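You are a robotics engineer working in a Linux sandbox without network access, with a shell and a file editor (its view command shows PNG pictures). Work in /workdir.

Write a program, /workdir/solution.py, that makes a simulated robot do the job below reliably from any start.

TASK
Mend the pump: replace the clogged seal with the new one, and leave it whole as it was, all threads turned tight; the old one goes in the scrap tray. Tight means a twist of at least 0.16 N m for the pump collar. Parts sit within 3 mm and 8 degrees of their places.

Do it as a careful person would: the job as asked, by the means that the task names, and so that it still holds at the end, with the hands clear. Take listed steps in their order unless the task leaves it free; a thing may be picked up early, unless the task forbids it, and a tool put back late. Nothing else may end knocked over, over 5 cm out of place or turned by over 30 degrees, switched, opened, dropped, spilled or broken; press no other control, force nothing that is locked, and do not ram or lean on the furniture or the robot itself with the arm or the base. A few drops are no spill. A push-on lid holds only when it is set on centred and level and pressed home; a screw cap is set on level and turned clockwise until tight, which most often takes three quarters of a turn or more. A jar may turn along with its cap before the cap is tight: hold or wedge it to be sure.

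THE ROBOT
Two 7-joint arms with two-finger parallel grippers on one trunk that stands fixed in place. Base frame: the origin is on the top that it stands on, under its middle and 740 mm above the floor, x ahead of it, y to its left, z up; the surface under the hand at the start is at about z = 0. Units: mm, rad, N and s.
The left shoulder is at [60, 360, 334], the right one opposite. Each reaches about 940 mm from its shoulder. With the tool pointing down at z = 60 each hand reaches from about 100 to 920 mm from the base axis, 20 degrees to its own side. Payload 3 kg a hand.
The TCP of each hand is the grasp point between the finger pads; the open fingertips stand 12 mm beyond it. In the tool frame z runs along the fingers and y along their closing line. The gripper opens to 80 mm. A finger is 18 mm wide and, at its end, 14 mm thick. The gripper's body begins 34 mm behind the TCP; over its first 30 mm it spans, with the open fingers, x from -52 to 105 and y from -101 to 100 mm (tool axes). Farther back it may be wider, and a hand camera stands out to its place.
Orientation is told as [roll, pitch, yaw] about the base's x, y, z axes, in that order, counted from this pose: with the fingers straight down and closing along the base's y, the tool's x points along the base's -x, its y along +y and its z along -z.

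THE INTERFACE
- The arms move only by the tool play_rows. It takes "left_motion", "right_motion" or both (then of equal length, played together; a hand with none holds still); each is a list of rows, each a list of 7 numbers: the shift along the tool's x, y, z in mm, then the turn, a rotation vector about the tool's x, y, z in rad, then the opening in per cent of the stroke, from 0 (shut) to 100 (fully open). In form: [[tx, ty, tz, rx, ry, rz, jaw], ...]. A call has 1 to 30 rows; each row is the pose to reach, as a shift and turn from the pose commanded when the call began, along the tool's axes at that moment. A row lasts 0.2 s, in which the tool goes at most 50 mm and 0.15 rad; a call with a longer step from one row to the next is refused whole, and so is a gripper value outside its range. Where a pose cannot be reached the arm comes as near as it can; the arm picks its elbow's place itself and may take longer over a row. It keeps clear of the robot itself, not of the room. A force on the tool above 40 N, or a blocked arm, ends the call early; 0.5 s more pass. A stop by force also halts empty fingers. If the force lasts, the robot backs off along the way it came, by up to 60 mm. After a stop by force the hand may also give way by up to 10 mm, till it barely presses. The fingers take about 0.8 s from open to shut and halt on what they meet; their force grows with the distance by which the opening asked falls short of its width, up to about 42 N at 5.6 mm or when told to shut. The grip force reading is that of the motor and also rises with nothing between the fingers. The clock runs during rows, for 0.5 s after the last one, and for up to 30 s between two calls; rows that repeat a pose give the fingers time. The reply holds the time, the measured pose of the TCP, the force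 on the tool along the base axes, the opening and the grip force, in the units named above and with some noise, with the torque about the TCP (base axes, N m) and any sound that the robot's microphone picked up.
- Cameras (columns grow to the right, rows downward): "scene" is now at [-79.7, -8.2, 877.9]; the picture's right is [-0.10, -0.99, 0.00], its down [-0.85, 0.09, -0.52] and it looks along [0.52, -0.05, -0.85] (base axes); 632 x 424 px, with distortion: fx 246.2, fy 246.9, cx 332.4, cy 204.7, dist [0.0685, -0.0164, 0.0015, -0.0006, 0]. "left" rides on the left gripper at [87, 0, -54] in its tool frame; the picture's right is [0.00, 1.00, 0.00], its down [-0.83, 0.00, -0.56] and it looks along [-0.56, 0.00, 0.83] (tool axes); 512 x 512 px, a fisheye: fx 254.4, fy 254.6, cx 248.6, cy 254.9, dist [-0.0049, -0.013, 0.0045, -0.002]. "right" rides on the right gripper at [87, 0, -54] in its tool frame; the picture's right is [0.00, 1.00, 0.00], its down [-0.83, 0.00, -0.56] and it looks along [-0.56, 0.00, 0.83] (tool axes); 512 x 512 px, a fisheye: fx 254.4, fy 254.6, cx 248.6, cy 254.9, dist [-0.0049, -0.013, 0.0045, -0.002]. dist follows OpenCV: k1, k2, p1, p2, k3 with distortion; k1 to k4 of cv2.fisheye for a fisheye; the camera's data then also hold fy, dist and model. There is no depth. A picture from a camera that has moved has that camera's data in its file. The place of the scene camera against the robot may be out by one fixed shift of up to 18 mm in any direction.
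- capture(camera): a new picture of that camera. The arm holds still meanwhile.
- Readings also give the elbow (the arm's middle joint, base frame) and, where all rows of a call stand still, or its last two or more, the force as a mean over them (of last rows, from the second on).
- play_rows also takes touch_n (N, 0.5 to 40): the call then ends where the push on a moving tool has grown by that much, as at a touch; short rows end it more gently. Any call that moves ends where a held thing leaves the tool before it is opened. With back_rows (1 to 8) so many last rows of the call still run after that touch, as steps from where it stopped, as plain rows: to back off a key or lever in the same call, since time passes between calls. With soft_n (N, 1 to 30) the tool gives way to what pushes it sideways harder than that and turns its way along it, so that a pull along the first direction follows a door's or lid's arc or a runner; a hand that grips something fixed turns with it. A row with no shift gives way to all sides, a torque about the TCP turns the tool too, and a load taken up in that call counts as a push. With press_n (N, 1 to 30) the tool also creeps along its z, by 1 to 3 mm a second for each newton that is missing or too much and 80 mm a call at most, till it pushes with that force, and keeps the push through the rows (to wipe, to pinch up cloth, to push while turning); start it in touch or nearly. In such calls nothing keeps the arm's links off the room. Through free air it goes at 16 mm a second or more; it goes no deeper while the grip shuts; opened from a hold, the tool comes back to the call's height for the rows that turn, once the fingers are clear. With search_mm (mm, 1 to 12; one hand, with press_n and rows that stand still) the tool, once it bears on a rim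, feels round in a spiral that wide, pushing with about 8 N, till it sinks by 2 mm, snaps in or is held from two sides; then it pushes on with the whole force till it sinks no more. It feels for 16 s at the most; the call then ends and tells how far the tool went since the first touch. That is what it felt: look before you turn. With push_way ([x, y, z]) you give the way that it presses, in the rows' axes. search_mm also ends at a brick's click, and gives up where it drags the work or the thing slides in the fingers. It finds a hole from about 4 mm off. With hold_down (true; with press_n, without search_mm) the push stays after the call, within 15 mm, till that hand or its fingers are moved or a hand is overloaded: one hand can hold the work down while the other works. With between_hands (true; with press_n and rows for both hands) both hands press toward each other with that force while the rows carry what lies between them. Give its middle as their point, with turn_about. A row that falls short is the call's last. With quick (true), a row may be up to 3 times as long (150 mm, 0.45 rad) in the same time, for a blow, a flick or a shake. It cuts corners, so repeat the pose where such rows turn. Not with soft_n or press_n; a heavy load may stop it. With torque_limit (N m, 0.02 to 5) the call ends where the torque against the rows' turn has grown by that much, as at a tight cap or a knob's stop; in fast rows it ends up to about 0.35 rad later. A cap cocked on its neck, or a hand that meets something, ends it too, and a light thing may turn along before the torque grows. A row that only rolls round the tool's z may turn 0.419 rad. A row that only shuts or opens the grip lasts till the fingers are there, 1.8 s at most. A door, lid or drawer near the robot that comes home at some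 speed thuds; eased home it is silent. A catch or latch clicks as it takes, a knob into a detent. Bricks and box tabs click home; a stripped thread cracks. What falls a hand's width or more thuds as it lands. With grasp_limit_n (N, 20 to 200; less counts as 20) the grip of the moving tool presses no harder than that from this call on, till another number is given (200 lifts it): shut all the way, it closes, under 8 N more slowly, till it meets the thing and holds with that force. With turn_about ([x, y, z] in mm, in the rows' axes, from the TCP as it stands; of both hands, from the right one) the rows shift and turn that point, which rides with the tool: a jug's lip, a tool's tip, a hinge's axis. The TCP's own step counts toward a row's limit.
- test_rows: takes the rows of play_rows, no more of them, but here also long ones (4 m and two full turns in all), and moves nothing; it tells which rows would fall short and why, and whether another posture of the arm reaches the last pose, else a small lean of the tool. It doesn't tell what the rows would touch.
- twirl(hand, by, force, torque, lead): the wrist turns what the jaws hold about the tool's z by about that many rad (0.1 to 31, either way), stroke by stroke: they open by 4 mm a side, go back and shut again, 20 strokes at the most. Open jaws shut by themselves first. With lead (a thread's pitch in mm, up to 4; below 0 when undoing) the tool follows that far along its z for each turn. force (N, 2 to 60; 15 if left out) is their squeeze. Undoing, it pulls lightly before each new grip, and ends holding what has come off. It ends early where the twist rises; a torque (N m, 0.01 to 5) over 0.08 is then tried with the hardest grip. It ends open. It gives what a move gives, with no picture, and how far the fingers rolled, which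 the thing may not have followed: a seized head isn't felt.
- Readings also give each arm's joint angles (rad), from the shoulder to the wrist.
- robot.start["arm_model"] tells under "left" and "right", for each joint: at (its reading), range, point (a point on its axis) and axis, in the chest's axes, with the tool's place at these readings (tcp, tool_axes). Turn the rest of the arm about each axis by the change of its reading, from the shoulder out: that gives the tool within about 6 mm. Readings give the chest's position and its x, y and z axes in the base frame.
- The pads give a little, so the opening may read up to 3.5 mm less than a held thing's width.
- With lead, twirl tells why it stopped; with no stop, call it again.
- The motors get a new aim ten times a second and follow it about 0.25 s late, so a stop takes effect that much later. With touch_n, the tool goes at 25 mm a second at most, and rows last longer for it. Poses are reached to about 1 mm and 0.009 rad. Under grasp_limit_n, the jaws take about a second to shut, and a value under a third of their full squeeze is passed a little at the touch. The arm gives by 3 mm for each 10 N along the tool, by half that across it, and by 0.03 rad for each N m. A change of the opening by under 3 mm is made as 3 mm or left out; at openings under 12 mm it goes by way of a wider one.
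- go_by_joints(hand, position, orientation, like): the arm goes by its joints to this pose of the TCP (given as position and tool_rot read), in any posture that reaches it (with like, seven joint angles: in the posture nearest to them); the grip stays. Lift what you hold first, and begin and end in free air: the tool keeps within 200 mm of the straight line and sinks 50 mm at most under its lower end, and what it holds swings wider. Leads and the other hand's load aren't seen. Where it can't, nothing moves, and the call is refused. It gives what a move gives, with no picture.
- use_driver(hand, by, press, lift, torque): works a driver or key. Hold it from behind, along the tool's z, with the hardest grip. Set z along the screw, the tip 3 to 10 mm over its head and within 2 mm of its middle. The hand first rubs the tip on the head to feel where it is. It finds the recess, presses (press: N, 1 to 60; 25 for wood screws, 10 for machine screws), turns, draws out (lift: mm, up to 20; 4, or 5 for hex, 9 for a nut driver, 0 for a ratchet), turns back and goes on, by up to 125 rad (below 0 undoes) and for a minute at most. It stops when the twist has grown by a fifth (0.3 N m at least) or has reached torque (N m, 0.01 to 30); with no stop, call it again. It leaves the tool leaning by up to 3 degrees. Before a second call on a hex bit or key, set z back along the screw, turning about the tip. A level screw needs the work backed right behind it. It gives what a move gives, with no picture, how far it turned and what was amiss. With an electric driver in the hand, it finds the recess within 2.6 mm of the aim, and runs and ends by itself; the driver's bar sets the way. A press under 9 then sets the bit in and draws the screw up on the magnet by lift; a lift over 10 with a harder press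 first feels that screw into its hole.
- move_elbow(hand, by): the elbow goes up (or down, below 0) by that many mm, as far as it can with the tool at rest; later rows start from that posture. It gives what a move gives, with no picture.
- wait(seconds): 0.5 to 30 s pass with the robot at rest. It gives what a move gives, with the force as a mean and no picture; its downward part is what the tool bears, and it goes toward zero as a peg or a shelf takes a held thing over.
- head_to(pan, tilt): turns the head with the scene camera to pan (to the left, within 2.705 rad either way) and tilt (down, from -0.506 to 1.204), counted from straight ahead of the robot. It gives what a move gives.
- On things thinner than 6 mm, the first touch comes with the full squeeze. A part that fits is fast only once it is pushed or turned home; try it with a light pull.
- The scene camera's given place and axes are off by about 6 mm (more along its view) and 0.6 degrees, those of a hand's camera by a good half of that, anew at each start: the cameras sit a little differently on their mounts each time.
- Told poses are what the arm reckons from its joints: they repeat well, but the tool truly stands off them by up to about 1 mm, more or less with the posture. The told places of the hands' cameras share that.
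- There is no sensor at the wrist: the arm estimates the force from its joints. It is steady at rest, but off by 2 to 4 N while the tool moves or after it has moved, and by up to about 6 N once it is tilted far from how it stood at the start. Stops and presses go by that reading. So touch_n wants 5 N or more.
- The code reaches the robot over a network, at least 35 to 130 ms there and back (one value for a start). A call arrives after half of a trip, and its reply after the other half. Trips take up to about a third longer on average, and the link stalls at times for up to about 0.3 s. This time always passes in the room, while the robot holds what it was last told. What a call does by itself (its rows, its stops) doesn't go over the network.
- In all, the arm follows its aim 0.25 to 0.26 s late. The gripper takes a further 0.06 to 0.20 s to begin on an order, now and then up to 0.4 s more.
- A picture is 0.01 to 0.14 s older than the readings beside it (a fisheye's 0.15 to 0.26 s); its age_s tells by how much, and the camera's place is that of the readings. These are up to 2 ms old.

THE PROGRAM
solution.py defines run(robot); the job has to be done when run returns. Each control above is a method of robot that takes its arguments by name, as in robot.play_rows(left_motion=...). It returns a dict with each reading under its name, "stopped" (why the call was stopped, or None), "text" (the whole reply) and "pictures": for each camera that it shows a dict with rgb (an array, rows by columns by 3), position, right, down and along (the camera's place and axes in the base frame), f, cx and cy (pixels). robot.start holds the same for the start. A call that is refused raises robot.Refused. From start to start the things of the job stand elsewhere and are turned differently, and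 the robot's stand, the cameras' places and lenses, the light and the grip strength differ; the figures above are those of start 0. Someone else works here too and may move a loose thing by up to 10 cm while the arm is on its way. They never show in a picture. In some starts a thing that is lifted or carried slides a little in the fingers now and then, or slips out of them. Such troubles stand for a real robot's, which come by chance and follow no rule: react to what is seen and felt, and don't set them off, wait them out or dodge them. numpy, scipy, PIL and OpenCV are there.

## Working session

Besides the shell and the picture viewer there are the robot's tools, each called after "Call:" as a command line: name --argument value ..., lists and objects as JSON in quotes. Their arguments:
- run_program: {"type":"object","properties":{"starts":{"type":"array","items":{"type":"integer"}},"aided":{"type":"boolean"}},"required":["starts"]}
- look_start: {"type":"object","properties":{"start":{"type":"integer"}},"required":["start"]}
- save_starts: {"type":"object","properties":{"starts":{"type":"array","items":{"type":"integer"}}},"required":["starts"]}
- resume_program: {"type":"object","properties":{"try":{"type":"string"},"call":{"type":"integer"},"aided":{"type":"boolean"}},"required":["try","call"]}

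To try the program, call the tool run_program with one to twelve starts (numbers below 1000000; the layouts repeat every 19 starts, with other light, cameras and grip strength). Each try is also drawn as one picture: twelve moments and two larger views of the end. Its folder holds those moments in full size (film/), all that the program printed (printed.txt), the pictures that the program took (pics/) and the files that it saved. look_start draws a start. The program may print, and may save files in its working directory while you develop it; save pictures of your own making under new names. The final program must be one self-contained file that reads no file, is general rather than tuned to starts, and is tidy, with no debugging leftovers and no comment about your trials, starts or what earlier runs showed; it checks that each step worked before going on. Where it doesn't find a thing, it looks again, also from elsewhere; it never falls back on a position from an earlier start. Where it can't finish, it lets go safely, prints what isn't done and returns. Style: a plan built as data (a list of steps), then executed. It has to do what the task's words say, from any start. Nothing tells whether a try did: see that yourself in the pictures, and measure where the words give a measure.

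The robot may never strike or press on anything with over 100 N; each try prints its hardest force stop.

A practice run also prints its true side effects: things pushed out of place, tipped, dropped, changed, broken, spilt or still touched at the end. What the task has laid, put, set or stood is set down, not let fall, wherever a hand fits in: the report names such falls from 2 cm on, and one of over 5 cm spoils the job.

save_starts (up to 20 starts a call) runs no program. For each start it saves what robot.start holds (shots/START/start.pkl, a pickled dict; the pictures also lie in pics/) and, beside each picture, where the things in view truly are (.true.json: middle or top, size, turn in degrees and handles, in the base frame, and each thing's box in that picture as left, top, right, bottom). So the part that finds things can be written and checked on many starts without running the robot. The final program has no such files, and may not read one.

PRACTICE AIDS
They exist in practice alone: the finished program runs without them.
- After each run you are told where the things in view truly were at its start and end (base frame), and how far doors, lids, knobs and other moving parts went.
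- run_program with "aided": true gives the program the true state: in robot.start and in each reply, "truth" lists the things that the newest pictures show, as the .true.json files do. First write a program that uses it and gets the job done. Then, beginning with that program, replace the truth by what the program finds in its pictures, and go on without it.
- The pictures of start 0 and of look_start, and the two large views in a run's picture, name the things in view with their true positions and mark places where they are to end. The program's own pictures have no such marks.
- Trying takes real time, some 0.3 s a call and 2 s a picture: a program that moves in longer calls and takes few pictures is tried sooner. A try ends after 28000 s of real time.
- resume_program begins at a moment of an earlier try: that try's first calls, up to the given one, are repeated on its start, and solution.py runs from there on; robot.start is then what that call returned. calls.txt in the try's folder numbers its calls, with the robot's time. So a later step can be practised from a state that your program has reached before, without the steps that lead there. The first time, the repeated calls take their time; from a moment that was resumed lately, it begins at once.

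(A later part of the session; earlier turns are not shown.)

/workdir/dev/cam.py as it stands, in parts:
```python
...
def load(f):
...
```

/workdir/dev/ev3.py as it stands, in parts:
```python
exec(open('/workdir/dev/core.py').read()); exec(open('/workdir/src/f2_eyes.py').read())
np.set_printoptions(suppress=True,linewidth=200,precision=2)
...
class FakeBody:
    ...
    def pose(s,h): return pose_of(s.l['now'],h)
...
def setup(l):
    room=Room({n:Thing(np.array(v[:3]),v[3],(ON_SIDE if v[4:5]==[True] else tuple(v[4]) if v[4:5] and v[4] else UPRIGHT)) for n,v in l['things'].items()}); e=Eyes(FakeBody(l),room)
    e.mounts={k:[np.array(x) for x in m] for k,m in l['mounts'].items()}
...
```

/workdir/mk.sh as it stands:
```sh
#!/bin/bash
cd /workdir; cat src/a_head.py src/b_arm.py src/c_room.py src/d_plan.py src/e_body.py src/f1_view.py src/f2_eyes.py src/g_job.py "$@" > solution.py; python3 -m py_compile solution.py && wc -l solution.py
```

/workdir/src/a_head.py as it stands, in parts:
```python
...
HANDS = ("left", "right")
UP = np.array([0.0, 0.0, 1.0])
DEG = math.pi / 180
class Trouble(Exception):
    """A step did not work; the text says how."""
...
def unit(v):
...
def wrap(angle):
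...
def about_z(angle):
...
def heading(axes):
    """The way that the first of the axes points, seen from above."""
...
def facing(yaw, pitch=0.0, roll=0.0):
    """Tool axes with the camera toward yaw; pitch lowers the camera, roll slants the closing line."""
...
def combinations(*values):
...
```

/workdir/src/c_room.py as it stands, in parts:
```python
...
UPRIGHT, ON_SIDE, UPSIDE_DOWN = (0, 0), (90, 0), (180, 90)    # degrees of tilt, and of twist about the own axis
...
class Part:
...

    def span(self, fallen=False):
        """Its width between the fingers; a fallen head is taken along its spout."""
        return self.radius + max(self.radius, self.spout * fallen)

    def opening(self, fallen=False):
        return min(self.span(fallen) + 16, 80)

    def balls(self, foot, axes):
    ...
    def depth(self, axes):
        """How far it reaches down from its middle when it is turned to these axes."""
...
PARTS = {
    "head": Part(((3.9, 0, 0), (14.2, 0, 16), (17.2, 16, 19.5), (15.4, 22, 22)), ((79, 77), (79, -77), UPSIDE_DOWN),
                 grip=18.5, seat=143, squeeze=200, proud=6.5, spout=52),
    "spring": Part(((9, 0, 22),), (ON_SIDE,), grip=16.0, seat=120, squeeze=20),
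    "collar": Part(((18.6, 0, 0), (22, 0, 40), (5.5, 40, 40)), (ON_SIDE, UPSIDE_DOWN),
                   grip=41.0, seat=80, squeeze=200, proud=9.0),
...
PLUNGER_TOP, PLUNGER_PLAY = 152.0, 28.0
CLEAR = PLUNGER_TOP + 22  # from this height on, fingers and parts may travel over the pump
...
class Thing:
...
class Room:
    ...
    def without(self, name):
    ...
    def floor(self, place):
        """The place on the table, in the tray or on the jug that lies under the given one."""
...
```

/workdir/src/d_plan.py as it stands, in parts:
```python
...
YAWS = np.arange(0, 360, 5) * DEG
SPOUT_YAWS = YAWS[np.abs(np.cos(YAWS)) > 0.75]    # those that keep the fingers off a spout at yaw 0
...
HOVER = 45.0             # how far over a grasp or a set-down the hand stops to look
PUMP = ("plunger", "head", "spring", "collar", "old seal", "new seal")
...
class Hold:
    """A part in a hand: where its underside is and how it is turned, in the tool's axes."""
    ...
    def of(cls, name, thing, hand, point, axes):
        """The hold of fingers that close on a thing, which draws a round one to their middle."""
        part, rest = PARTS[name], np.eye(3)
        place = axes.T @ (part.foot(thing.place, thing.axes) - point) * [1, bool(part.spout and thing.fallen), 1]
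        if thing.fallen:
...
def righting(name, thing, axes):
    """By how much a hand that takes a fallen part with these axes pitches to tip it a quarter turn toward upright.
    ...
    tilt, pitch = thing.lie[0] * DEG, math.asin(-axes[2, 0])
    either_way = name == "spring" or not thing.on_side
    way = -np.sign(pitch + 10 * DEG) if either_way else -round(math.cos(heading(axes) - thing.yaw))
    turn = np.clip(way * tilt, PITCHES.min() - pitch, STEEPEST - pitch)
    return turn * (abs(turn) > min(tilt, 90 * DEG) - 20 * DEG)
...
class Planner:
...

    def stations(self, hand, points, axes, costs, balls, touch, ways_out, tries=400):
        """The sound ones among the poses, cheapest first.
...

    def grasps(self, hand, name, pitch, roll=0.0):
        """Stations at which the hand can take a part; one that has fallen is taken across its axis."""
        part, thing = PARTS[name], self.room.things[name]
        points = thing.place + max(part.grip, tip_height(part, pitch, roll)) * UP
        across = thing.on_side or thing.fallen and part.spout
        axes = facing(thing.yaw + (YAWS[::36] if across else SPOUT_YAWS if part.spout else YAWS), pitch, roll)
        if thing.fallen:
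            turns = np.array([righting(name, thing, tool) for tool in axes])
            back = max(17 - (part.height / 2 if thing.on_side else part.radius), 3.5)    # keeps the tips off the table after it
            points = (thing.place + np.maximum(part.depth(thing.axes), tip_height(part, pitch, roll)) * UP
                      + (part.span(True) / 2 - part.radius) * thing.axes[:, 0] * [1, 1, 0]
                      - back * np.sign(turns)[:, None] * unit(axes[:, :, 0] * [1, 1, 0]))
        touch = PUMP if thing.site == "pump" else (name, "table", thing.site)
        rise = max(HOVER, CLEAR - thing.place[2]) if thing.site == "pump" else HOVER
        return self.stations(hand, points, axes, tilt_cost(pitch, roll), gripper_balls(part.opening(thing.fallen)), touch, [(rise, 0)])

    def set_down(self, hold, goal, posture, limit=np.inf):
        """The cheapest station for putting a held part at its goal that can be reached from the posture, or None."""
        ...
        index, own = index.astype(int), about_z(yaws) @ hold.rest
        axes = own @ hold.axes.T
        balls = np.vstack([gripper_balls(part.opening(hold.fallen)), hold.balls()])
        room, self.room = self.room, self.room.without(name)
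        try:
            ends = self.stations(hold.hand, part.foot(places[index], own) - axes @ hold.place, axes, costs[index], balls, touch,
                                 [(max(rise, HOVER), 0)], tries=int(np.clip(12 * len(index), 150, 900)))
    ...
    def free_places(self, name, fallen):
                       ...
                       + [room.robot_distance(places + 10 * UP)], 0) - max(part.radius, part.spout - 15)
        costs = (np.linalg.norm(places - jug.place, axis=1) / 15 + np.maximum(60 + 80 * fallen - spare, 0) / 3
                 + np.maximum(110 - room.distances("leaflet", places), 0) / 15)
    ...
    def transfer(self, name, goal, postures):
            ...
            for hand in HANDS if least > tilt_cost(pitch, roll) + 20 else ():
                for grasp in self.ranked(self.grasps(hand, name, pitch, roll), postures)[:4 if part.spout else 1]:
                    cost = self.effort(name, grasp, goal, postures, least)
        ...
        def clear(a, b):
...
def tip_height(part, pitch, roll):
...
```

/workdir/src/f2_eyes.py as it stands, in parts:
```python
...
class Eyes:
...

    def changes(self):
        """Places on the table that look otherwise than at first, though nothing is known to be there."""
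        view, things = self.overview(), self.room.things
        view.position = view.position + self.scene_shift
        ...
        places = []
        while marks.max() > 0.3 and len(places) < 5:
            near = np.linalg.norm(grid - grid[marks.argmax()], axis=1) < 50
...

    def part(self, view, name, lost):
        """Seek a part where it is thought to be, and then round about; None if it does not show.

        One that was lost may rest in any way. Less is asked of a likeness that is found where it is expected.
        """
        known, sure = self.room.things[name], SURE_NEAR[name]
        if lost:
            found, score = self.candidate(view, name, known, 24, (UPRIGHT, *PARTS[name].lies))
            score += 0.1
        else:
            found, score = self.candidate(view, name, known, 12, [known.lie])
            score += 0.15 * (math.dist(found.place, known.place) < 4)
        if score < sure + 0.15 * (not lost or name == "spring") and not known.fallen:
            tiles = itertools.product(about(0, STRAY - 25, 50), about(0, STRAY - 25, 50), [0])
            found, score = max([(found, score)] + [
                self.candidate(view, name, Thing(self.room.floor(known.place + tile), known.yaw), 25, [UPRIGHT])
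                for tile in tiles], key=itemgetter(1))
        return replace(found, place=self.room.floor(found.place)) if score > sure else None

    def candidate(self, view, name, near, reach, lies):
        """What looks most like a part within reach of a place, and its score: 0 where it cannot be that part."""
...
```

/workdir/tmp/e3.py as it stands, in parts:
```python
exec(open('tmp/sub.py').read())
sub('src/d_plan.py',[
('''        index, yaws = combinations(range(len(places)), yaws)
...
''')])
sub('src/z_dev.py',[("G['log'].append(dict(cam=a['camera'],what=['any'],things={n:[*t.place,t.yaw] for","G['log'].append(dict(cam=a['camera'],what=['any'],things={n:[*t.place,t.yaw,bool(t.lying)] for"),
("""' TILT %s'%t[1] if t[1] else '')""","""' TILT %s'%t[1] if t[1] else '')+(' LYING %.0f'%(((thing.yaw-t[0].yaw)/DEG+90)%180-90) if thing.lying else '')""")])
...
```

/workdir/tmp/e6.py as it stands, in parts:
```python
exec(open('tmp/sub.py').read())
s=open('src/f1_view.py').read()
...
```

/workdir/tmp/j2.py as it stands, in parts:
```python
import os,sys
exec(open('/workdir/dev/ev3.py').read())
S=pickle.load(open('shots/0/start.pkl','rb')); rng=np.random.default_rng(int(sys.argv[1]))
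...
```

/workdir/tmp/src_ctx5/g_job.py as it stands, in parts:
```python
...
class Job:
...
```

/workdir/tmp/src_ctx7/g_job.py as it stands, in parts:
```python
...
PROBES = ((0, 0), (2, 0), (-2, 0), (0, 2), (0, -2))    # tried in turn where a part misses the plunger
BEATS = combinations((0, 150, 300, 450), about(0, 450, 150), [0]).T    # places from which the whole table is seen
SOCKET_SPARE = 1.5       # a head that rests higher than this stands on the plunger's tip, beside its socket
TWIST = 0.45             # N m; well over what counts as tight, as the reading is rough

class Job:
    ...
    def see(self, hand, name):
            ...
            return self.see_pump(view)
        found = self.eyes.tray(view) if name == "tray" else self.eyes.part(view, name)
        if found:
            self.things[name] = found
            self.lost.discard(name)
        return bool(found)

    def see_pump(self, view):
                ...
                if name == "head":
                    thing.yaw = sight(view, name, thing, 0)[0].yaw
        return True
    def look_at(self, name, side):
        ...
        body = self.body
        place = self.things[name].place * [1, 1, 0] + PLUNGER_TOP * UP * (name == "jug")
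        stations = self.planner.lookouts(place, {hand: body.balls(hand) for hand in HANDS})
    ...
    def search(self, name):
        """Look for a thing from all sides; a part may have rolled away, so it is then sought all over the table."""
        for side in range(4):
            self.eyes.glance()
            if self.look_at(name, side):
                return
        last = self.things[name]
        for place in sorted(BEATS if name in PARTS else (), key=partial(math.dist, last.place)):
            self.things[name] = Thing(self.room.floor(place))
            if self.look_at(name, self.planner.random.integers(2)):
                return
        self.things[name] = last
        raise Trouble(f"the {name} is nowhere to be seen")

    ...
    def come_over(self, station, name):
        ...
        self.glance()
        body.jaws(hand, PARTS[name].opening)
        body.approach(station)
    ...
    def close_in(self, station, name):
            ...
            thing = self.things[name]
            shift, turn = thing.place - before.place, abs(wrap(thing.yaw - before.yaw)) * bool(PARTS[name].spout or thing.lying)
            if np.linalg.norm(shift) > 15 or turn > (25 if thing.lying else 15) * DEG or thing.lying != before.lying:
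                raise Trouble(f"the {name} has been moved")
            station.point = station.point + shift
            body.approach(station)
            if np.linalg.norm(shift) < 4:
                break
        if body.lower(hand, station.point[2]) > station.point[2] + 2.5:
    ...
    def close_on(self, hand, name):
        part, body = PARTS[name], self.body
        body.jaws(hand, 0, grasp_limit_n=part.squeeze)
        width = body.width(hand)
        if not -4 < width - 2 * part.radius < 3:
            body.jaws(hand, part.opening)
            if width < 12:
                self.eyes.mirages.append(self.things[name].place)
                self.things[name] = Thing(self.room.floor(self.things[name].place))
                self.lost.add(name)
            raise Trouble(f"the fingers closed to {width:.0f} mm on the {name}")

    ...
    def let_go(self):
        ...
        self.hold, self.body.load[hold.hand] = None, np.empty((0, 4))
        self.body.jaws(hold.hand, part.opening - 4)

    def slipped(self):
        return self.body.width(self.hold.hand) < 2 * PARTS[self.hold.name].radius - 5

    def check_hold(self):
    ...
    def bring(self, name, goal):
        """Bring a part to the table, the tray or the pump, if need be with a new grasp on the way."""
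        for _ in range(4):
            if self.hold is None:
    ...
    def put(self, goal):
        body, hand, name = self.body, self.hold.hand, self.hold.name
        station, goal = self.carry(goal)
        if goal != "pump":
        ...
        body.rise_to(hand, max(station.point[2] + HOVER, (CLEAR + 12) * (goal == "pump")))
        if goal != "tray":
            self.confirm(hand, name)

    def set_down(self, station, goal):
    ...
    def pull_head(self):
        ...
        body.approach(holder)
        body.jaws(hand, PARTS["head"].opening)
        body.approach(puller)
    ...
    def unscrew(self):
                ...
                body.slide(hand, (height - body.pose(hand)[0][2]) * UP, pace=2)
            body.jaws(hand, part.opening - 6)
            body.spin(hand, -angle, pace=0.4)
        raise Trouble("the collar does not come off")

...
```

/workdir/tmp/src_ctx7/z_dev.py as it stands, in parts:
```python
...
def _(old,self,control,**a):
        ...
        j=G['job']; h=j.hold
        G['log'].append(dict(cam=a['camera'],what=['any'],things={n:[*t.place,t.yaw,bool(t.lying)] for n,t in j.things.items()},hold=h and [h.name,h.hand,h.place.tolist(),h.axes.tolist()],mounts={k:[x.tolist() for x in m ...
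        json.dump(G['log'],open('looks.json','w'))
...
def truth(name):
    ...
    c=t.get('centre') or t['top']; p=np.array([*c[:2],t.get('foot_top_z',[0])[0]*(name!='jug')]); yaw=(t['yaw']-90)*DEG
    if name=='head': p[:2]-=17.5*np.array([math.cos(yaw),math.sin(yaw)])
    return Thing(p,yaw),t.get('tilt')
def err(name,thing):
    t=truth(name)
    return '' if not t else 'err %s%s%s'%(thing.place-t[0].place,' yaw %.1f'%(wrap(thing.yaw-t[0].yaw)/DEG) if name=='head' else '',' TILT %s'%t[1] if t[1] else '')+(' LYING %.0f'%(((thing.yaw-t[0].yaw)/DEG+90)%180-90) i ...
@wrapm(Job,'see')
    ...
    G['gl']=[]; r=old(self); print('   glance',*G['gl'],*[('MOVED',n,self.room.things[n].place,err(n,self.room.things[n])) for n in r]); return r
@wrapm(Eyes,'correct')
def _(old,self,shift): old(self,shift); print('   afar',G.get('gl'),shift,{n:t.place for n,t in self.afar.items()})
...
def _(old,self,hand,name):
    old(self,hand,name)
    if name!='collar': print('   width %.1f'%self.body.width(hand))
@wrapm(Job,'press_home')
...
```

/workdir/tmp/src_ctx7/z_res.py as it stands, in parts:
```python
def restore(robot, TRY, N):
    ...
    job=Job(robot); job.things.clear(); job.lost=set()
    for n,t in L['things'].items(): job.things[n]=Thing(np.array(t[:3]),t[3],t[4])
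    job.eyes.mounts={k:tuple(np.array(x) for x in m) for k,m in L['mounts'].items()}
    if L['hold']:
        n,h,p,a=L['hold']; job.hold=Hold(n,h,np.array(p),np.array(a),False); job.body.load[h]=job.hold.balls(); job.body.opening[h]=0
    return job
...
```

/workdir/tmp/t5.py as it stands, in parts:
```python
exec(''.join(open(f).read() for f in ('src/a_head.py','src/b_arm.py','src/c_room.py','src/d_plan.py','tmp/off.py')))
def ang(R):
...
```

```bash
cd /workdir; export OMP_NUM_THREADS=1; python3 - <<'E'
exec(open('tmp/sub.py').read())
sub('src/c_room.py',[('''    def span(self, fallen=False):
        """Its width between the fingers; a fallen head is taken along its spout."""
        return self.radius + max(self.radius, self.spout * fallen)

    def opening(self, fallen=False):
        return min(self.span(fallen) + 16, 80)
''','''    def widths(self, fallen=False):
        """How wide it may be between the fingers; once it has fallen, it may also be taken by its ends or along its spout."""
        return [2 * self.radius] + [self.height, self.radius + max(self.spout, self.radius)] * fallen

    def opening(self, fallen=False):
        return min(max(self.widths(fallen)) + 16, 80)
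''')])
s=open('src/d_plan.py').read()
a=s.index('    def grasps(self'); b=s.index('    def set_down(')
s=s[:a]+'''    def grasps(self, hand, name, pitch, roll=0.0):
        """Stations at which the hand can take a part."""
        part, thing = PARTS[name], self.room.things[name]
        square = thing.on_side or thing.fallen and part.spout
        axes = facing(thing.yaw + (YAWS[::18] if square else SPOUT_YAWS if part.spout else YAWS), pitch, roll)
        points = thing.place + max(part.grip, tip_height(part, pitch, roll)) * UP
        if thing.fallen:
            points = thing.place + np.maximum(part.depth(thing.axes), tip_height(part, pitch, roll)) * UP
            ahead, across = unit(axes[:, :, 0] * [1, 1, 0]), axes[:, :, 1] * [1, 1, 0]
            points = points + max(part.spout - part.radius, 0) / 2 * (across @ thing.axes[:, :1]) * across
            topward = max(17 - (part.height / 2 if thing.on_side else part.radius), 3.5)    # for the tips to clear the table later
            points = points - topward * np.sign([[righting(name, thing, tool)] for tool in axes]) * ahead
        touch = PUMP if thing.site == "pump" else (name, "table", thing.site)
        rise = max(HOVER, CLEAR - thing.place[2]) if thing.site == "pump" else HOVER
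        return self.stations(hand, points, axes, tilt_cost(pitch, roll), gripper_balls(part.opening(thing.fallen)), touch, [(rise, 0)])

'''+s[b:]
open('src/d_plan.py','w').write(s)
sub('src/d_plan.py',[
('''[1, bool(part.spout and thing.fallen), 1]''','''[1, thing.fallen, 1]'''),
('''which draws a round one to their middle''','''which draws an upright one to their middle'''),
('''    either_way = name == "spring" or not thing.on_side
    way = -np.sign(pitch + 10 * DEG) if either_way else -round(math.cos(heading(axes) - thing.yaw))
''','''    way = -round(math.cos(heading(axes) - thing.yaw)) if thing.on_side or name == "head" else 1
    if name == "spring" or not thing.on_side:    # either way will do
        way = abs(way) * np.sign(-10 * DEG - pitch)
'''),
('''        axes = own @ hold.axes.T
''','''        costs = costs[index] + 15 * hold.fallen * np.cos(yaws - self.random.choice(YAWS))    # try a fallen part another way
        axes = own @ hold.axes.T
'''),
('''axes, costs[index], balls, touch,''','''axes, costs, balls, touch,'''),
('''+ np.maximum(60 + 80 * fallen - spare, 0) / 3''','''+ np.maximum(60 - spare, 0) / 3 + fallen * np.maximum(160 - spare, 0)'''),
('''[:4 if part.spout else 1]''','''[:4 if part.spout or thing.fallen else 1]'''),
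])
E
(timeout 550 python3 tmp/j1.py 1 45 > tmp/j1a.txt 2>&1 &  timeout 550 python3 tmp/j1.py 2 45 > tmp/j1b.txt 2>&1; wait); cat tmp/j1a.txt tmp/j1b.txt | cut -c1-200
```

```text
300 collar   (180, 90) [140. -16.] jug 31: [l p30>-51 z20/28 90] [l p30>-51 z22/27 0] 3s
216 head     (180, 90) [ 466. -282.] jug 421: [r p-0>0 z14/14 180] [r p30>-51 z16/23 79] [r p30>-49 z16/17 0] 16s
314 head     (79, 77) [ -33. -192.] jug 156: [r p-0>0 z16/16 79] [l p30>-49 z16/17 0] 15s
315 spring   (90, 0) [284.  -7.] jug 105: [r p-15>-15 z15/15 90] [r p30>-51 z16/19 0] 12s
216 head     (180, 90) [ 350. -292.] jug 363: [r p30>-51 z16/23 79] [l p15>-51 z16/19 0] 5s
313 head     (79, 77) [ 416. -233.] jug 350: [r p15>-51 z16/19 0] 3s
314 collar   (180, 90) [ 76. -73.] jug 26: NONE 0s
311 spring   (90, 0) [176. -24.] jug 53: [l p-15>-15 z20/20 90] [r p30>-51 z16/19 0] 6s
116 spring   (90, 0) [266. 290.] jug 126: [r p30>-51 z16/19 0] 2s
314 spring   (90, 0) [195. 153.] jug 116: [r p30>-51 z16/19 0] 1s
312 head     (79, -77) [221. 305.] jug 173: [l p-51>28 z16/17 0] 1s
233 collar   (90, 0) [ 465. -261.] jug 413: [r p0>-0 z22/22 90] [r p30>-51 z22/27 0] 14s
116 head     (79, 77) [296. 347.] jug 189: [r p15>-51 z16/19 0] 3s
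313 head     (79, -77) [ 396. -273.] jug 369: [r p30>-49 z16/17 0] 1s
300 new seal (180, 90) [214. -36.] jug 56: [l p-0>0 z14/13 180] [l p30>-51 z16/19 90] [l p30>-51 z16/19 0] 7s
314 new seal (180, 90) [ -16. -174.] jug 132: [r p30>-51 z16/19 90] [l p30>-51 z16/19 0] 11s
116 collar   (180, 90) [ 459. -317.] jug 414: [r p30>-51 z20/28 90] [r p30>-51 z22/27 0] 2s
218 spring   (90, 0) [ 349. -252.] jug 327: [r p30>-51 z16/19 0] 1s
315 spring   (90, 0) [  3. 113.] jug 49: NONE 0s
216 spring   (90, 0) [ 409. -496.] jug 572: [r p30>-51 z16/19 0] 1s
233 head     (79, 77) [260. 213.] jug 23: [r p30>-49 z16/17 0] 3s
315 new seal (180, 90) [ 90. -51.] jug 65: [l p30>-51 z16/19 90] [r p30>-51 z16/19 0] 2s
116 head     (180, 90) [272. 376.] jug 208: [l p30>-51 z16/23 79] [r p30>-49 z16/17 0] 2s
312 collar   (90, 0) [282. -20.] jug 49: [l p-0>-0 z22/22 90] [l p30>-51 z22/27 0] 14s
216 collar   (90, 0) [ 17. 102.] jug 34: [r p-51>30 z22/27 0] 25s
233 spring   (90, 0) [ 298. -109.] jug 202: [r p30>-51 z16/19 0] 1s
315 head     (79, 77) [290. 253.] jug 134: NONE 0s
216 head     (180, 90) [ 317. -302.] jug 358: [r p30>-51 z16/23 79] [l p15>-51 z16/19 0] 3s
216 spring   (90, 0) [ 416. -355.] jug 450: [r p30>-51 z16/19 0] 1s
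313 spring   (90, 0) [ 428. -253.] jug 373: [r p-42>30 z16/21 0] 2s
222 spring   (90, 0) [400. -81.] jug 232: [l p30>-51 z16/19 0] 1s
314 spring   (90, 0) [ 70. 224.] jug 205: [l p-51>-51 z16/16 90] [l p30>-51 z16/19 0] 5s
216 head     (79, 77) [205. 101.] jug 17: NONE 0s
233 new seal (50, 0) [207. 270.] jug 39: [r p-0>-0 z22/22 50] [r p30>-20 z16/18 0] 7s
233 collar   (90, 0) [ 72. 113.] jug 31: NONE 0s
315 new seal (90, 0) [279. -24.] jug 108: [r p0>0 z14/14 90] [r p30>-51 z16/19 0] 15s
222 new seal (180, 90) [278. -61.] jug 148: [l p30>-51 z16/19 90] [r p30>-51 z16/19 0] 2s
315 head     (79, -77) [176. 259.] jug 82: [r p15>-51 z22/22 0] 10s
116 collar   (180, 90) [ 360. -276.] jug 332: [r p30>-51 z20/28 90] [r p30>-51 z22/27 0] 3s
300 head     (79, -77) [384. 285.] jug 189: [l p-0>-0 z16/16 79] [l p30>-49 z16/17 0] 12s
216 spring   (90, 0) [ 491. -331.] jug 474: [r p15>15 z15/15 90] [r p30>-51 z16/19 0] 21s
311 head     (180, 90) [ 412. -335.] jug 430: [r p30>-51 z16/23 79] [r p30>-49 z16/17 0] 2s
315 new seal (90, 0) [172. -34.] jug 60: [r p-0>-0 z14/13 90] [r p30>-51 z16/19 0] 12s
315 new seal (90, 0) [279. -53.] jug 126: [r p-0>0 z14/14 90] [r p30>-51 z16/19 0] 14s
310 spring   (90, 0) [300. -73.] jug 235: [l p30>-51 z16/19 0] 1s
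314 spring   (90, 0) [-13.  84.] jug 134: [l p15>15 z20/20 90] [l p30>-51 z16/19 0] 5s
222 new seal (50, 0) [ 303. -106.] jug 198: [r p-0>-50 z14/16 0] 1s
216 collar   (180, 90) [364. 375.] jug 274: [l p30>-51 z20/28 90] [l p0>-0 z22/22 90] [l p30>-51 z22/27 0] 43s
313 new seal (90, 0) [-109.  164.] jug 165: [r p15>15 z15/15 90] [l p30>-51 z16/19 0] 134s
312 spring   (90, 0) [86. 17.] jug 14: NONE 0s
300 collar   (180, 90) [261. 107.] jug 23: [l p-30>-30 z20/20 180] [l p30>-51 z20/28 90] [l p30>-51 z22/27 0] 14s
313 collar   (180, 90) [181. 218.] jug 52: [r p0>0 z20/20 180] [r p30>-51 z20/28 90] [r p30>-51 z22/27 0] 25s
233 head     (79, -77) [360. 307.] jug 152: [r p15>15 z16/16 79] [r p30>-49 z16/17 0] 37s
313 new seal (90, 0) [-61. 112.] jug 116: [l p-0>-0 z14/14 90] [l p-0>-0 z14/13 90] [r p30>-51 z16/19 0] 57s
233 spring   (90, 0) [ 357. -196.] jug 304: [l p30>-51 z16/19 0] 1s
222 collar   (90, 0) [ 322. -216.] jug 308: [r p30>-51 z22/27 0] 1s
311 head     (180, 90) [ 444. -350.] jug 461: [r p30>-51 z16/23 79] [r p15>-51 z16/19 0] 4s
218 head     (79, 77) [80. -2.] jug 27: NONE 0s
315 new seal (90, 0) [174. 198.] jug 31: [r p-14>-14 z24/24 90] [r p30>-51 z16/19 0] 14s
310 collar   (90, 0) [ 417. -113.] jug 337: [l p-51>30 z22/27 0] 2s
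218 spring   (90, 0) [ 463. -417.] jug 528: [r p30>-51 z16/19 0] 1s
216 new seal (50, 0) [203.  -4.] jug 40: NONE 0s
312 spring   (90, 0) [350. 128.] jug 109: [r p-42>30 z16/21 0] 1s
311 head     (79, 77) [-39. 156.] jug 94: [r p-30>-30 z16/16 79] [r p30>-49 z16/17 0] 60s
222 collar   (90, 0) [ 392. -240.] jug 356: [r p30>-51 z22/27 0] 1s
310 new seal (180, 90) [ 61. -77.] jug 195: [r p-30>-30 z16/16 180] [r p30>-51 z16/19 90] [r p30>-51 z16/19 0] 20s
313 collar   (180, 90) [218. 291.] jug 130: [r p-15>-15 z20/20 180] [r p30>-51 z20/28 90] [r p30>-51 z22/27 0] 18s
312 collar   (180, 90) [315. -39.] jug 83: [r p30>-51 z20/28 90] [l p30>-51 z22/27 0] 3s
233 new seal (180, 90) [256. -74.] jug 153: [l p30>-51 z16/19 90] [l p30>-51 z16/19 0] 2s
222 head     (79, 77) [185. -33.] jug 94: [l p30>-49 z16/17 0] 1s
218 spring   (90, 0) [ 526. -198.] jug 411: NONE 0s
313 new seal (50, 0) [-22. 149.] jug 77: [l p-0>-50 z14/16 0] 3s
218 head     (79, -77) [ 363. -246.] jug 330: [r p30>-49 z16/17 0] 1s
218 spring   (90, 0) [-51. 108.] jug 103: [r p-51>-51 z16/16 90] [r p30>-51 z16/19 0] 68s
218 spring   (90, 0) [ 483. -376.] jug 504: [r p0>0 z14/14 90] [r p30>-51 z16/19 0] 9s
233 spring   (90, 0) [334. -86.] jug 196: NONE 0s
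222 new seal (90, 0) [ 61. 183.] jug 42: NONE 0s
116 spring   (90, 0) [ 70. -19.] jug 60: NONE 0s
```

```bash
cd /workdir; export OMP_NUM_THREADS=1; python3 - <<'E'
exec(open('tmp/sub.py').read())
sub('src/c_room.py',[('''    def opening(self, fallen=False):
        return min(max(self.widths(fallen)) + 16, 80)''','''    def opening(self, fallen=False, spare=16):
        return min(max(self.widths(fallen)) + spare, 80)''')])
sub('src/f2_eyes.py',[
('''    def changes(self):
        """Places on the table that look otherwise than at first, though nothing is known to be there."""
        view, things = self.overview(), self.room.things''','''    def changes(self, lost):
        """Places where a lost part may be: they look otherwise than at first, and no other thing is known to be there."""
        view, things = self.overview(), self.room.without(lost).things'''),
('len(places) < 5','len(places) < 3'),
])
s=open('src/f2_eyes.py').read()
a=s.index('    def part(self'); b=s.index('    def candidate(')
s=s[:a]+'''    def part(self, view, name, lost):
        """Seek a part where it is thought to be, and then round about; None if it does not show.

        One that was lost may rest in any way. Less is asked of a likeness that is found where it is expected.
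        """
        known, sure = self.room.things[name], SURE_NEAR[name] - 0.1 * lost
        lies, reach = ((UPRIGHT, *PARTS[name].lies), 30) if lost else ([known.lie], 12)
        found, score = self.candidate(view, name, known, reach, lies)
        score += 0.15 * (not lost and math.dist(found.place, known.place) < 4)
        if score < sure + 0.15 and (lost or not known.fallen):
            tiles = itertools.product(about(0, STRAY - 25, 50), about(0, STRAY - 25, 50), [0])
            stray = max((self.candidate(view, name, Thing(self.room.floor(known.place + tile), known.yaw), 25, [UPRIGHT])
                         for tile in tiles), key=itemgetter(1))
            found, score = max((found, score), self.candidate(view, name, stray[0], 20, lies) if lost else stray, key=itemgetter(1))
        return replace(found, place=self.room.floor(found.place)) if score > sure else None

'''+s[b:]
open('src/f2_eyes.py','w').write(s)
sub('src/g_job.py',[
('''BEATS = combinations((0, 150, 300, 450), about(0, 450, 150), [0]).T    # places from which the whole table is seen
''',''),
('''self.eyes.part(view, name)
        if found:
            self.things[name] = found
            self.lost.discard(name)
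''','''self.eyes.part(view, name, name in self.lost)
        if found:
            if name == "tray" or math.dist(found.place, self.things[name].place) < 45:    # else it wants a closer look
                self.lost.discard(name)
            self.things[name] = found
'''),
('sight(view, name, thing, 0)[0].yaw','sight(view, name, thing, 0).yaw'),
('''self.things[name].place * [1, 1, 0] + PLUNGER_TOP''','''self.things[name].place + PLUNGER_TOP'''),
('''        """Look for a thing from all sides; a part may have rolled away, so it is then sought all over the table."""
        for side in range(4):
            self.eyes.glance()
            if self.look_at(name, side):
                return
        last = self.things[name]
        for place in sorted(BEATS if name in PARTS else (), key=partial(math.dist, last.place)):
            self.things[name] = Thing(self.room.floor(place))
            if self.look_at(name, self.planner.random.integers(2)):
                return
        self.things[name] = last
        raise''','''        """Look for a thing from all sides; a part may have rolled away, so it is also sought where the table has changed."""
        for side in range(4):
            guesses = []
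            if name in PARTS:
                self.body.rest(*HANDS)
                guesses = [Thing(place) for place in self.eyes.changes(name)]
            self.eyes.glance()
            for guess in guesses + [self.things[name]]:
                self.things[name] = guess
                if self.look_at(name, side) and (name not in self.lost or self.look_at(name, side)):
                    return
        self.eyes.mirages.clear()
        raise'''),
('''body.jaws(hand, PARTS[name].opening)''','''body.jaws(hand, PARTS[name].opening(self.things[name].fallen))'''),
('''            shift, turn = thing.place - before.place, abs(wrap(thing.yaw - before.yaw)) * bool(PARTS[name].spout or thing.lying)
            if np.linalg.norm(shift) > 15 or turn > (25 if thing.lying else 15) * DEG or thing.lying != before.lying:
                raise Trouble(f"the {name} has been moved")
            station.point = station.point + shift
            body.approach(station)
            if np.linalg.norm(shift) < 4:
''','''            shift, turn = math.dist(thing.place, before.place), wrap(thing.yaw - before.yaw) * bool(PARTS[name].spout or thing.on_side)
            if shift > 15 or abs(turn) > 15 * DEG or thing.lie != before.lie:
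                raise Trouble(f"the {name} has been moved")
            turn = about_z(turn * thing.fallen)
            station.point, station.axes = thing.place + turn @ (station.point - before.place), turn @ station.axes
            body.approach(station)
            if shift < 4:
'''),
('''        part, body = PARTS[name], self.body
        body.jaws(hand, 0, grasp_limit_n=part.squeeze)
        width = body.width(hand)
        if not -4 < width - 2 * part.radius < 3:
            body.jaws(hand, part.opening)
            if width < 12:
                self.eyes.mirages.append(self.things[name].place)
                self.things[name] = Thing(self.room.floor(self.things[name].place))
                self.lost.add(name)
            raise''','''        part, thing, body = PARTS[name], self.things[name], self.body
        body.jaws(hand, 0, grasp_limit_n=part.squeeze)
        width = body.width(hand)
        if not any(-4.5 < width - expected < 3 for expected in part.widths(thing.fallen)):
            body.jaws(hand, part.opening(thing.fallen))
            if width < EMPTY:
                self.eyes.mirages.append(thing.place)
            if width < EMPTY or thing.site != "pump":
                self.things[name] = Thing(self.room.floor(thing.place))
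                self.lost.add(name)
            raise'''),
('''TWIST = 0.45 ''','''EMPTY = 11.0             # fingers that close farther than this hold no part
TWIST = 0.45 '''),
('''        self.body.jaws(hold.hand, part.opening - 4)
''','''        self.body.jaws(hold.hand, part.opening(hold.fallen, spare=12))
'''),
('''        return self.body.width(self.hold.hand) < 2 * PARTS[self.hold.name].radius - 5
''','''        return self.body.width(self.hold.hand) < min(PARTS[self.hold.name].widths(self.hold.fallen)) - 5
'''),
('''        """Bring a part to the table, the tray or the pump, if need be with a new grasp on the way."""
        for _ in range(4):''','''        """Bring a part to the table, the tray or the pump; if need be, it is righted or taken anew on the way."""
        for _ in range(6):'''),
('''        body, hand, name = self.body, self.hold.hand, self.hold.name
        station, goal''','''        body, hand, name, fallen = self.body, self.hold.hand, self.hold.name, self.hold.fallen
        station, goal'''),
('''        if goal != "tray":
            self.confirm(hand, name)
''','''        if goal == "table" and fallen:
            self.lost.add(name)
        elif goal != "tray":
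            self.confirm(hand, name)
'''),
('''body.jaws(hand, PARTS["head"].opening)''','''body.jaws(hand, PARTS["head"].opening())'''),
('''            body.jaws(hand, part.opening - 6)
            body.spin(hand, -angle, pace=0.4)
''','''            body.jaws(hand, part.opening(spare=10))
            body.spin(hand, -angle, pace=0.4)
'''),
('''            body.jaws(hand, part.opening - 6)
            stalls''','''            body.jaws(hand, part.opening(spare=10))
            stalls'''),
])
sub('src/z_dev.py',[
("[*t.place,t.yaw,bool(t.lying)]","[*t.place,t.yaw,list(t.lie)]"),
("h.place.tolist(),h.axes.tolist()]","h.place.tolist(),h.axes.tolist(),h.rest.tolist(),bool(h.fallen)],lost=sorted(j.lost)"),
("""    if name=='head': p[:2]-=17.5*np.array([math.cos(yaw),math.sin(yaw)])
""","""    if name=='head' and t.get('tilt') in (0,None): p[:2]-=17.5*np.array([math.cos(yaw),math.sin(yaw)])
"""),
("""+(' LYING %.0f'%(((thing.yaw-t[0].yaw)/DEG+90)%180-90) if thing.lying else '')""","""+(' LIE %s yaw %.0f'%(thing.lie,thing.yaw/DEG) if thing.fallen else '')"""),
("""@wrapm(Eyes,'correct')""","""@wrapm(Eyes,'changes')
def _(old,self,n):
    r=old(self,n); t=truth(n); print('   changes',*[p for p in r],'true',t and t[0].place,t and t[1]); return r
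@wrapm(Eyes,'correct')"""),
("""    if name!='collar': print('   width""","""    if name!='collar' or self.things[name].site!='pump': print('   width"""),
])
sub('src/z_res.py',[("Thing(np.array(t[:3]),t[3],t[4])","Thing(np.array(t[:3]),t[3],tuple(t[4]))"),
("n,h,p,a=L['hold']; job.hold=Hold(n,h,np.array(p),np.array(a),False)","n,h,p,a,r,f=L['hold']; job.hold=Hold(n,h,np.array(p),np.array(a),np.array(r),f)")])
sub('dev/ev3.py',[("tuple(v[4]) if v[4:5] and v[4] else UPRIGHT","tuple(v[4]) if v[4:5] and v[4] else UPRIGHT")])
E
cat > src/z_drop.py <<'E'

RNG=np.random.default_rng(int(time.time()*1000)%100000)
def toss(job,name):
    b=job.body
    if name in G.setdefault('tossed',set()): return
    if not job.hold: job.pick(name,"table")
    h=job.hold.hand
    fp=job.planner.free_places
    job.planner.free_places=lambda n,f:(lambda p,c:(p,c+RNG.uniform(0,100,len(c))))(*fp(n,f))
    try: st,_=job.carry("table")
    finally: job.planner.free_places=fp
    G['tossed'].add(name)
    b.rise_to(h,RNG.uniform(100,170))
    way=unit(np.r_[RNG.normal(size=2),0])
    b.slide(h,-15*way)
    b.opening[h]=80
    hold=job.hold; thing=job.held_thing(); job.hold=None; b.load[h]=np.empty((0,4))
    axes=b.pose(h)[1]
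    rows=[[*(k*8*way@axes),0,0,0,0 if k<2 else 100] for k in range(1,6)]
    b.call('play_rows',**{h+'_motion':rows}); b.call('wait',seconds=2)
    job.things[name]=Thing(job.room.floor(thing.place),thing.yaw); job.lost.add(name); print('TOSSED',name)
P=PLAN; PLAN=[]
for st in P:
    if st[1] is Job.bring and (st[2],st[3]) in (("head","table"),("spring","table"),("collar","table"),("old seal","tray"),("new seal","pump")): PLAN.append(("toss "+st[2],toss,st[2]))
    PLAN.append(st)
E
./mk.sh src/z_dev.py src/z_drop.py
```

```text
1999 solution.py
```

Call:
run_program --starts '[340,341,342,343]' --aided true

```text
start 340: the program ran to its end; ended at 1360 s after 813 calls; force stops 0; side effects: none; picture: runs/034_start340/film.png
truly, at the start (base frame, mm): new seal middle [136.0, -55.0, 8.0], turned 124.0 degrees; pump collar middle [120.0, 100.0, 100.0], turned -90.0 degrees; pump head middle [102.0, 100.0, 154.0], turned -90.0 degrees; scrap tray top [150.0, -220.0, 4.0], turned -90.0 degrees; pump leaflet middle [402.0, 53.0, 133.0], turned -79.0 degrees
truly, at the end (base frame, mm): pump plunger middle [120.0, 99.0, 105.0], turned -92.0 degrees; pump spring middle [120.0, 100.0, 131.0], turned -52.0 degrees; pump collar middle [120.0, 100.0, 100.0], turned -35.0 degrees; pump head middle [102.0, 99.0, 154.0], turned -91.0 degrees; clogged seal middle [151.0, -218.0, 12.0], turned 44.0 degrees; scrap tray top [150.0, -220.0, 4.0], turned -90.0 degrees
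 136 TOSSED head
 195 TOSSED spring
 318 TOSSED collar
 378 TOSSED old seal
 456 TOSSED new seal
 526 fit the new seal: there is no free way for the right arm
 974 put the spring back: the spring slipped out of the fingers
1360 The pump is mended.

start 341: the program ran to its end; ended at 784 s after 488 calls; force stops 0; side effects: none; picture: runs/034_start341/film.png
truly, at the start (base frame, mm): pump plunger middle [170.0, 150.0, 105.0], turned -90.0 degrees; new seal middle [128.0, 0.0, 8.0], turned -46.0 degrees; pump spring middle [170.0, 150.0, 131.0], turned -90.0 degrees; pump collar middle [170.0, 150.0, 100.0], turned -90.0 degrees; pump head middle [152.0, 150.0, 154.0], turned -90.0 degrees; scrap tray top [200.0, -170.0, 4.0], turned -90.0 degrees; pump leaflet middle [460.0, 69.0, 133.0], turned -94.0 degrees; green paint jug middle [170.0, 150.0, 46.0], turned -90.0 degrees
truly, at the end (base frame, mm): new seal middle [170.0, 150.0, 109.0], turned 27.0 degrees; pump spring middle [170.0, 150.0, 131.0], turned -50.0 degrees; pump collar middle [170.0, 150.0, 100.0], turned 122.0 degrees; pump head middle [152.0, 150.0, 154.0], turned -91.0 degrees; clogged seal middle [205.0, -170.0, 12.0], turned 106.0 degrees; scrap tray top [200.0, -170.0, 4.0], turned -90.0 degrees
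 109 TOSSED head
 167 TOSSED spring
 285 TOSSED collar
 336 TOSSED old seal
 410 TOSSED new seal
 784 The pump is mended.

start 342: the program ran to its end; ended at 806 s after 514 calls; force stops 0; side effects: none; picture: runs/034_start342/film.png
truly, at the start (base frame, mm): new seal middle [139.0, -52.0, 8.0], turned 20.0 degrees; pump collar middle [120.0, 100.0, 100.0], turned -90.0 degrees; pump head middle [102.0, 100.0, 154.0], turned -90.0 degrees; scrap tray top [150.0, -220.0, 4.0], turned -90.0 degrees; pump leaflet middle [409.0, 199.0, 133.0], turned -87.0 degrees; scrap tray middle [150.0, -220.0, 13.0], turned -90.0 degrees
truly, at the end (base frame, mm): pump barrel middle [121.0, 100.0, 64.0], turned -91.0 degrees; pump plunger middle [120.0, 100.0, 105.0], turned -91.0 degrees; pump spring middle [120.0, 101.0, 131.0], turned -99.0 degrees; pump collar middle [120.0, 100.0, 100.0], turned 112.0 degrees; pump head middle [103.0, 100.0, 154.0], turned -92.0 degrees; clogged seal middle [153.0, -219.0, 12.0], turned 136.0 degrees; scrap tray top [150.0, -220.0, 4.0], turned -90.0 degrees; pump leaflet middle [409.0, 199.0, 133.0], turned -87.0 degrees
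 113 TOSSED head
 178 TOSSED spring
 297 TOSSED collar
 348 TOSSED old seal
 422 TOSSED new seal
 806 The pump is mended.

start 343: the program ran to its end; ended at 1020 s after 588 calls; force stops 0; side effects: none; picture: runs/034_start343/film.png
truly, at the start (base frame, mm): new seal middle [207.0, -168.0, 8.0], turned -105.0 degrees; pump collar middle [170.0, 50.0, 100.0], turned -90.0 degrees; pump head middle [152.0, 50.0, 154.0], turned -90.0 degrees; scrap tray top [200.0, -270.0, 4.0], turned -90.0 degrees; pump leaflet middle [367.0, 84.0, 133.0], turned -87.0 degrees; scrap tray middle [200.0, -270.0, 13.0], turned -90.0 degrees
truly, at the end (base frame, mm): pump collar middle [170.0, 50.0, 100.0], turned -151.0 degrees; pump head middle [153.0, 50.0, 154.0], turned -90.0 degrees; clogged seal middle [203.0, -271.0, 12.0], turned -3.0 degrees; scrap tray top [200.0, -270.0, 4.0], turned -90.0 degrees
 121 TOSSED head
 195 TOSSED spring
 301 TOSSED collar
 378 TOSSED old seal
 464 TOSSED new seal
1020 The pump is mended.
```

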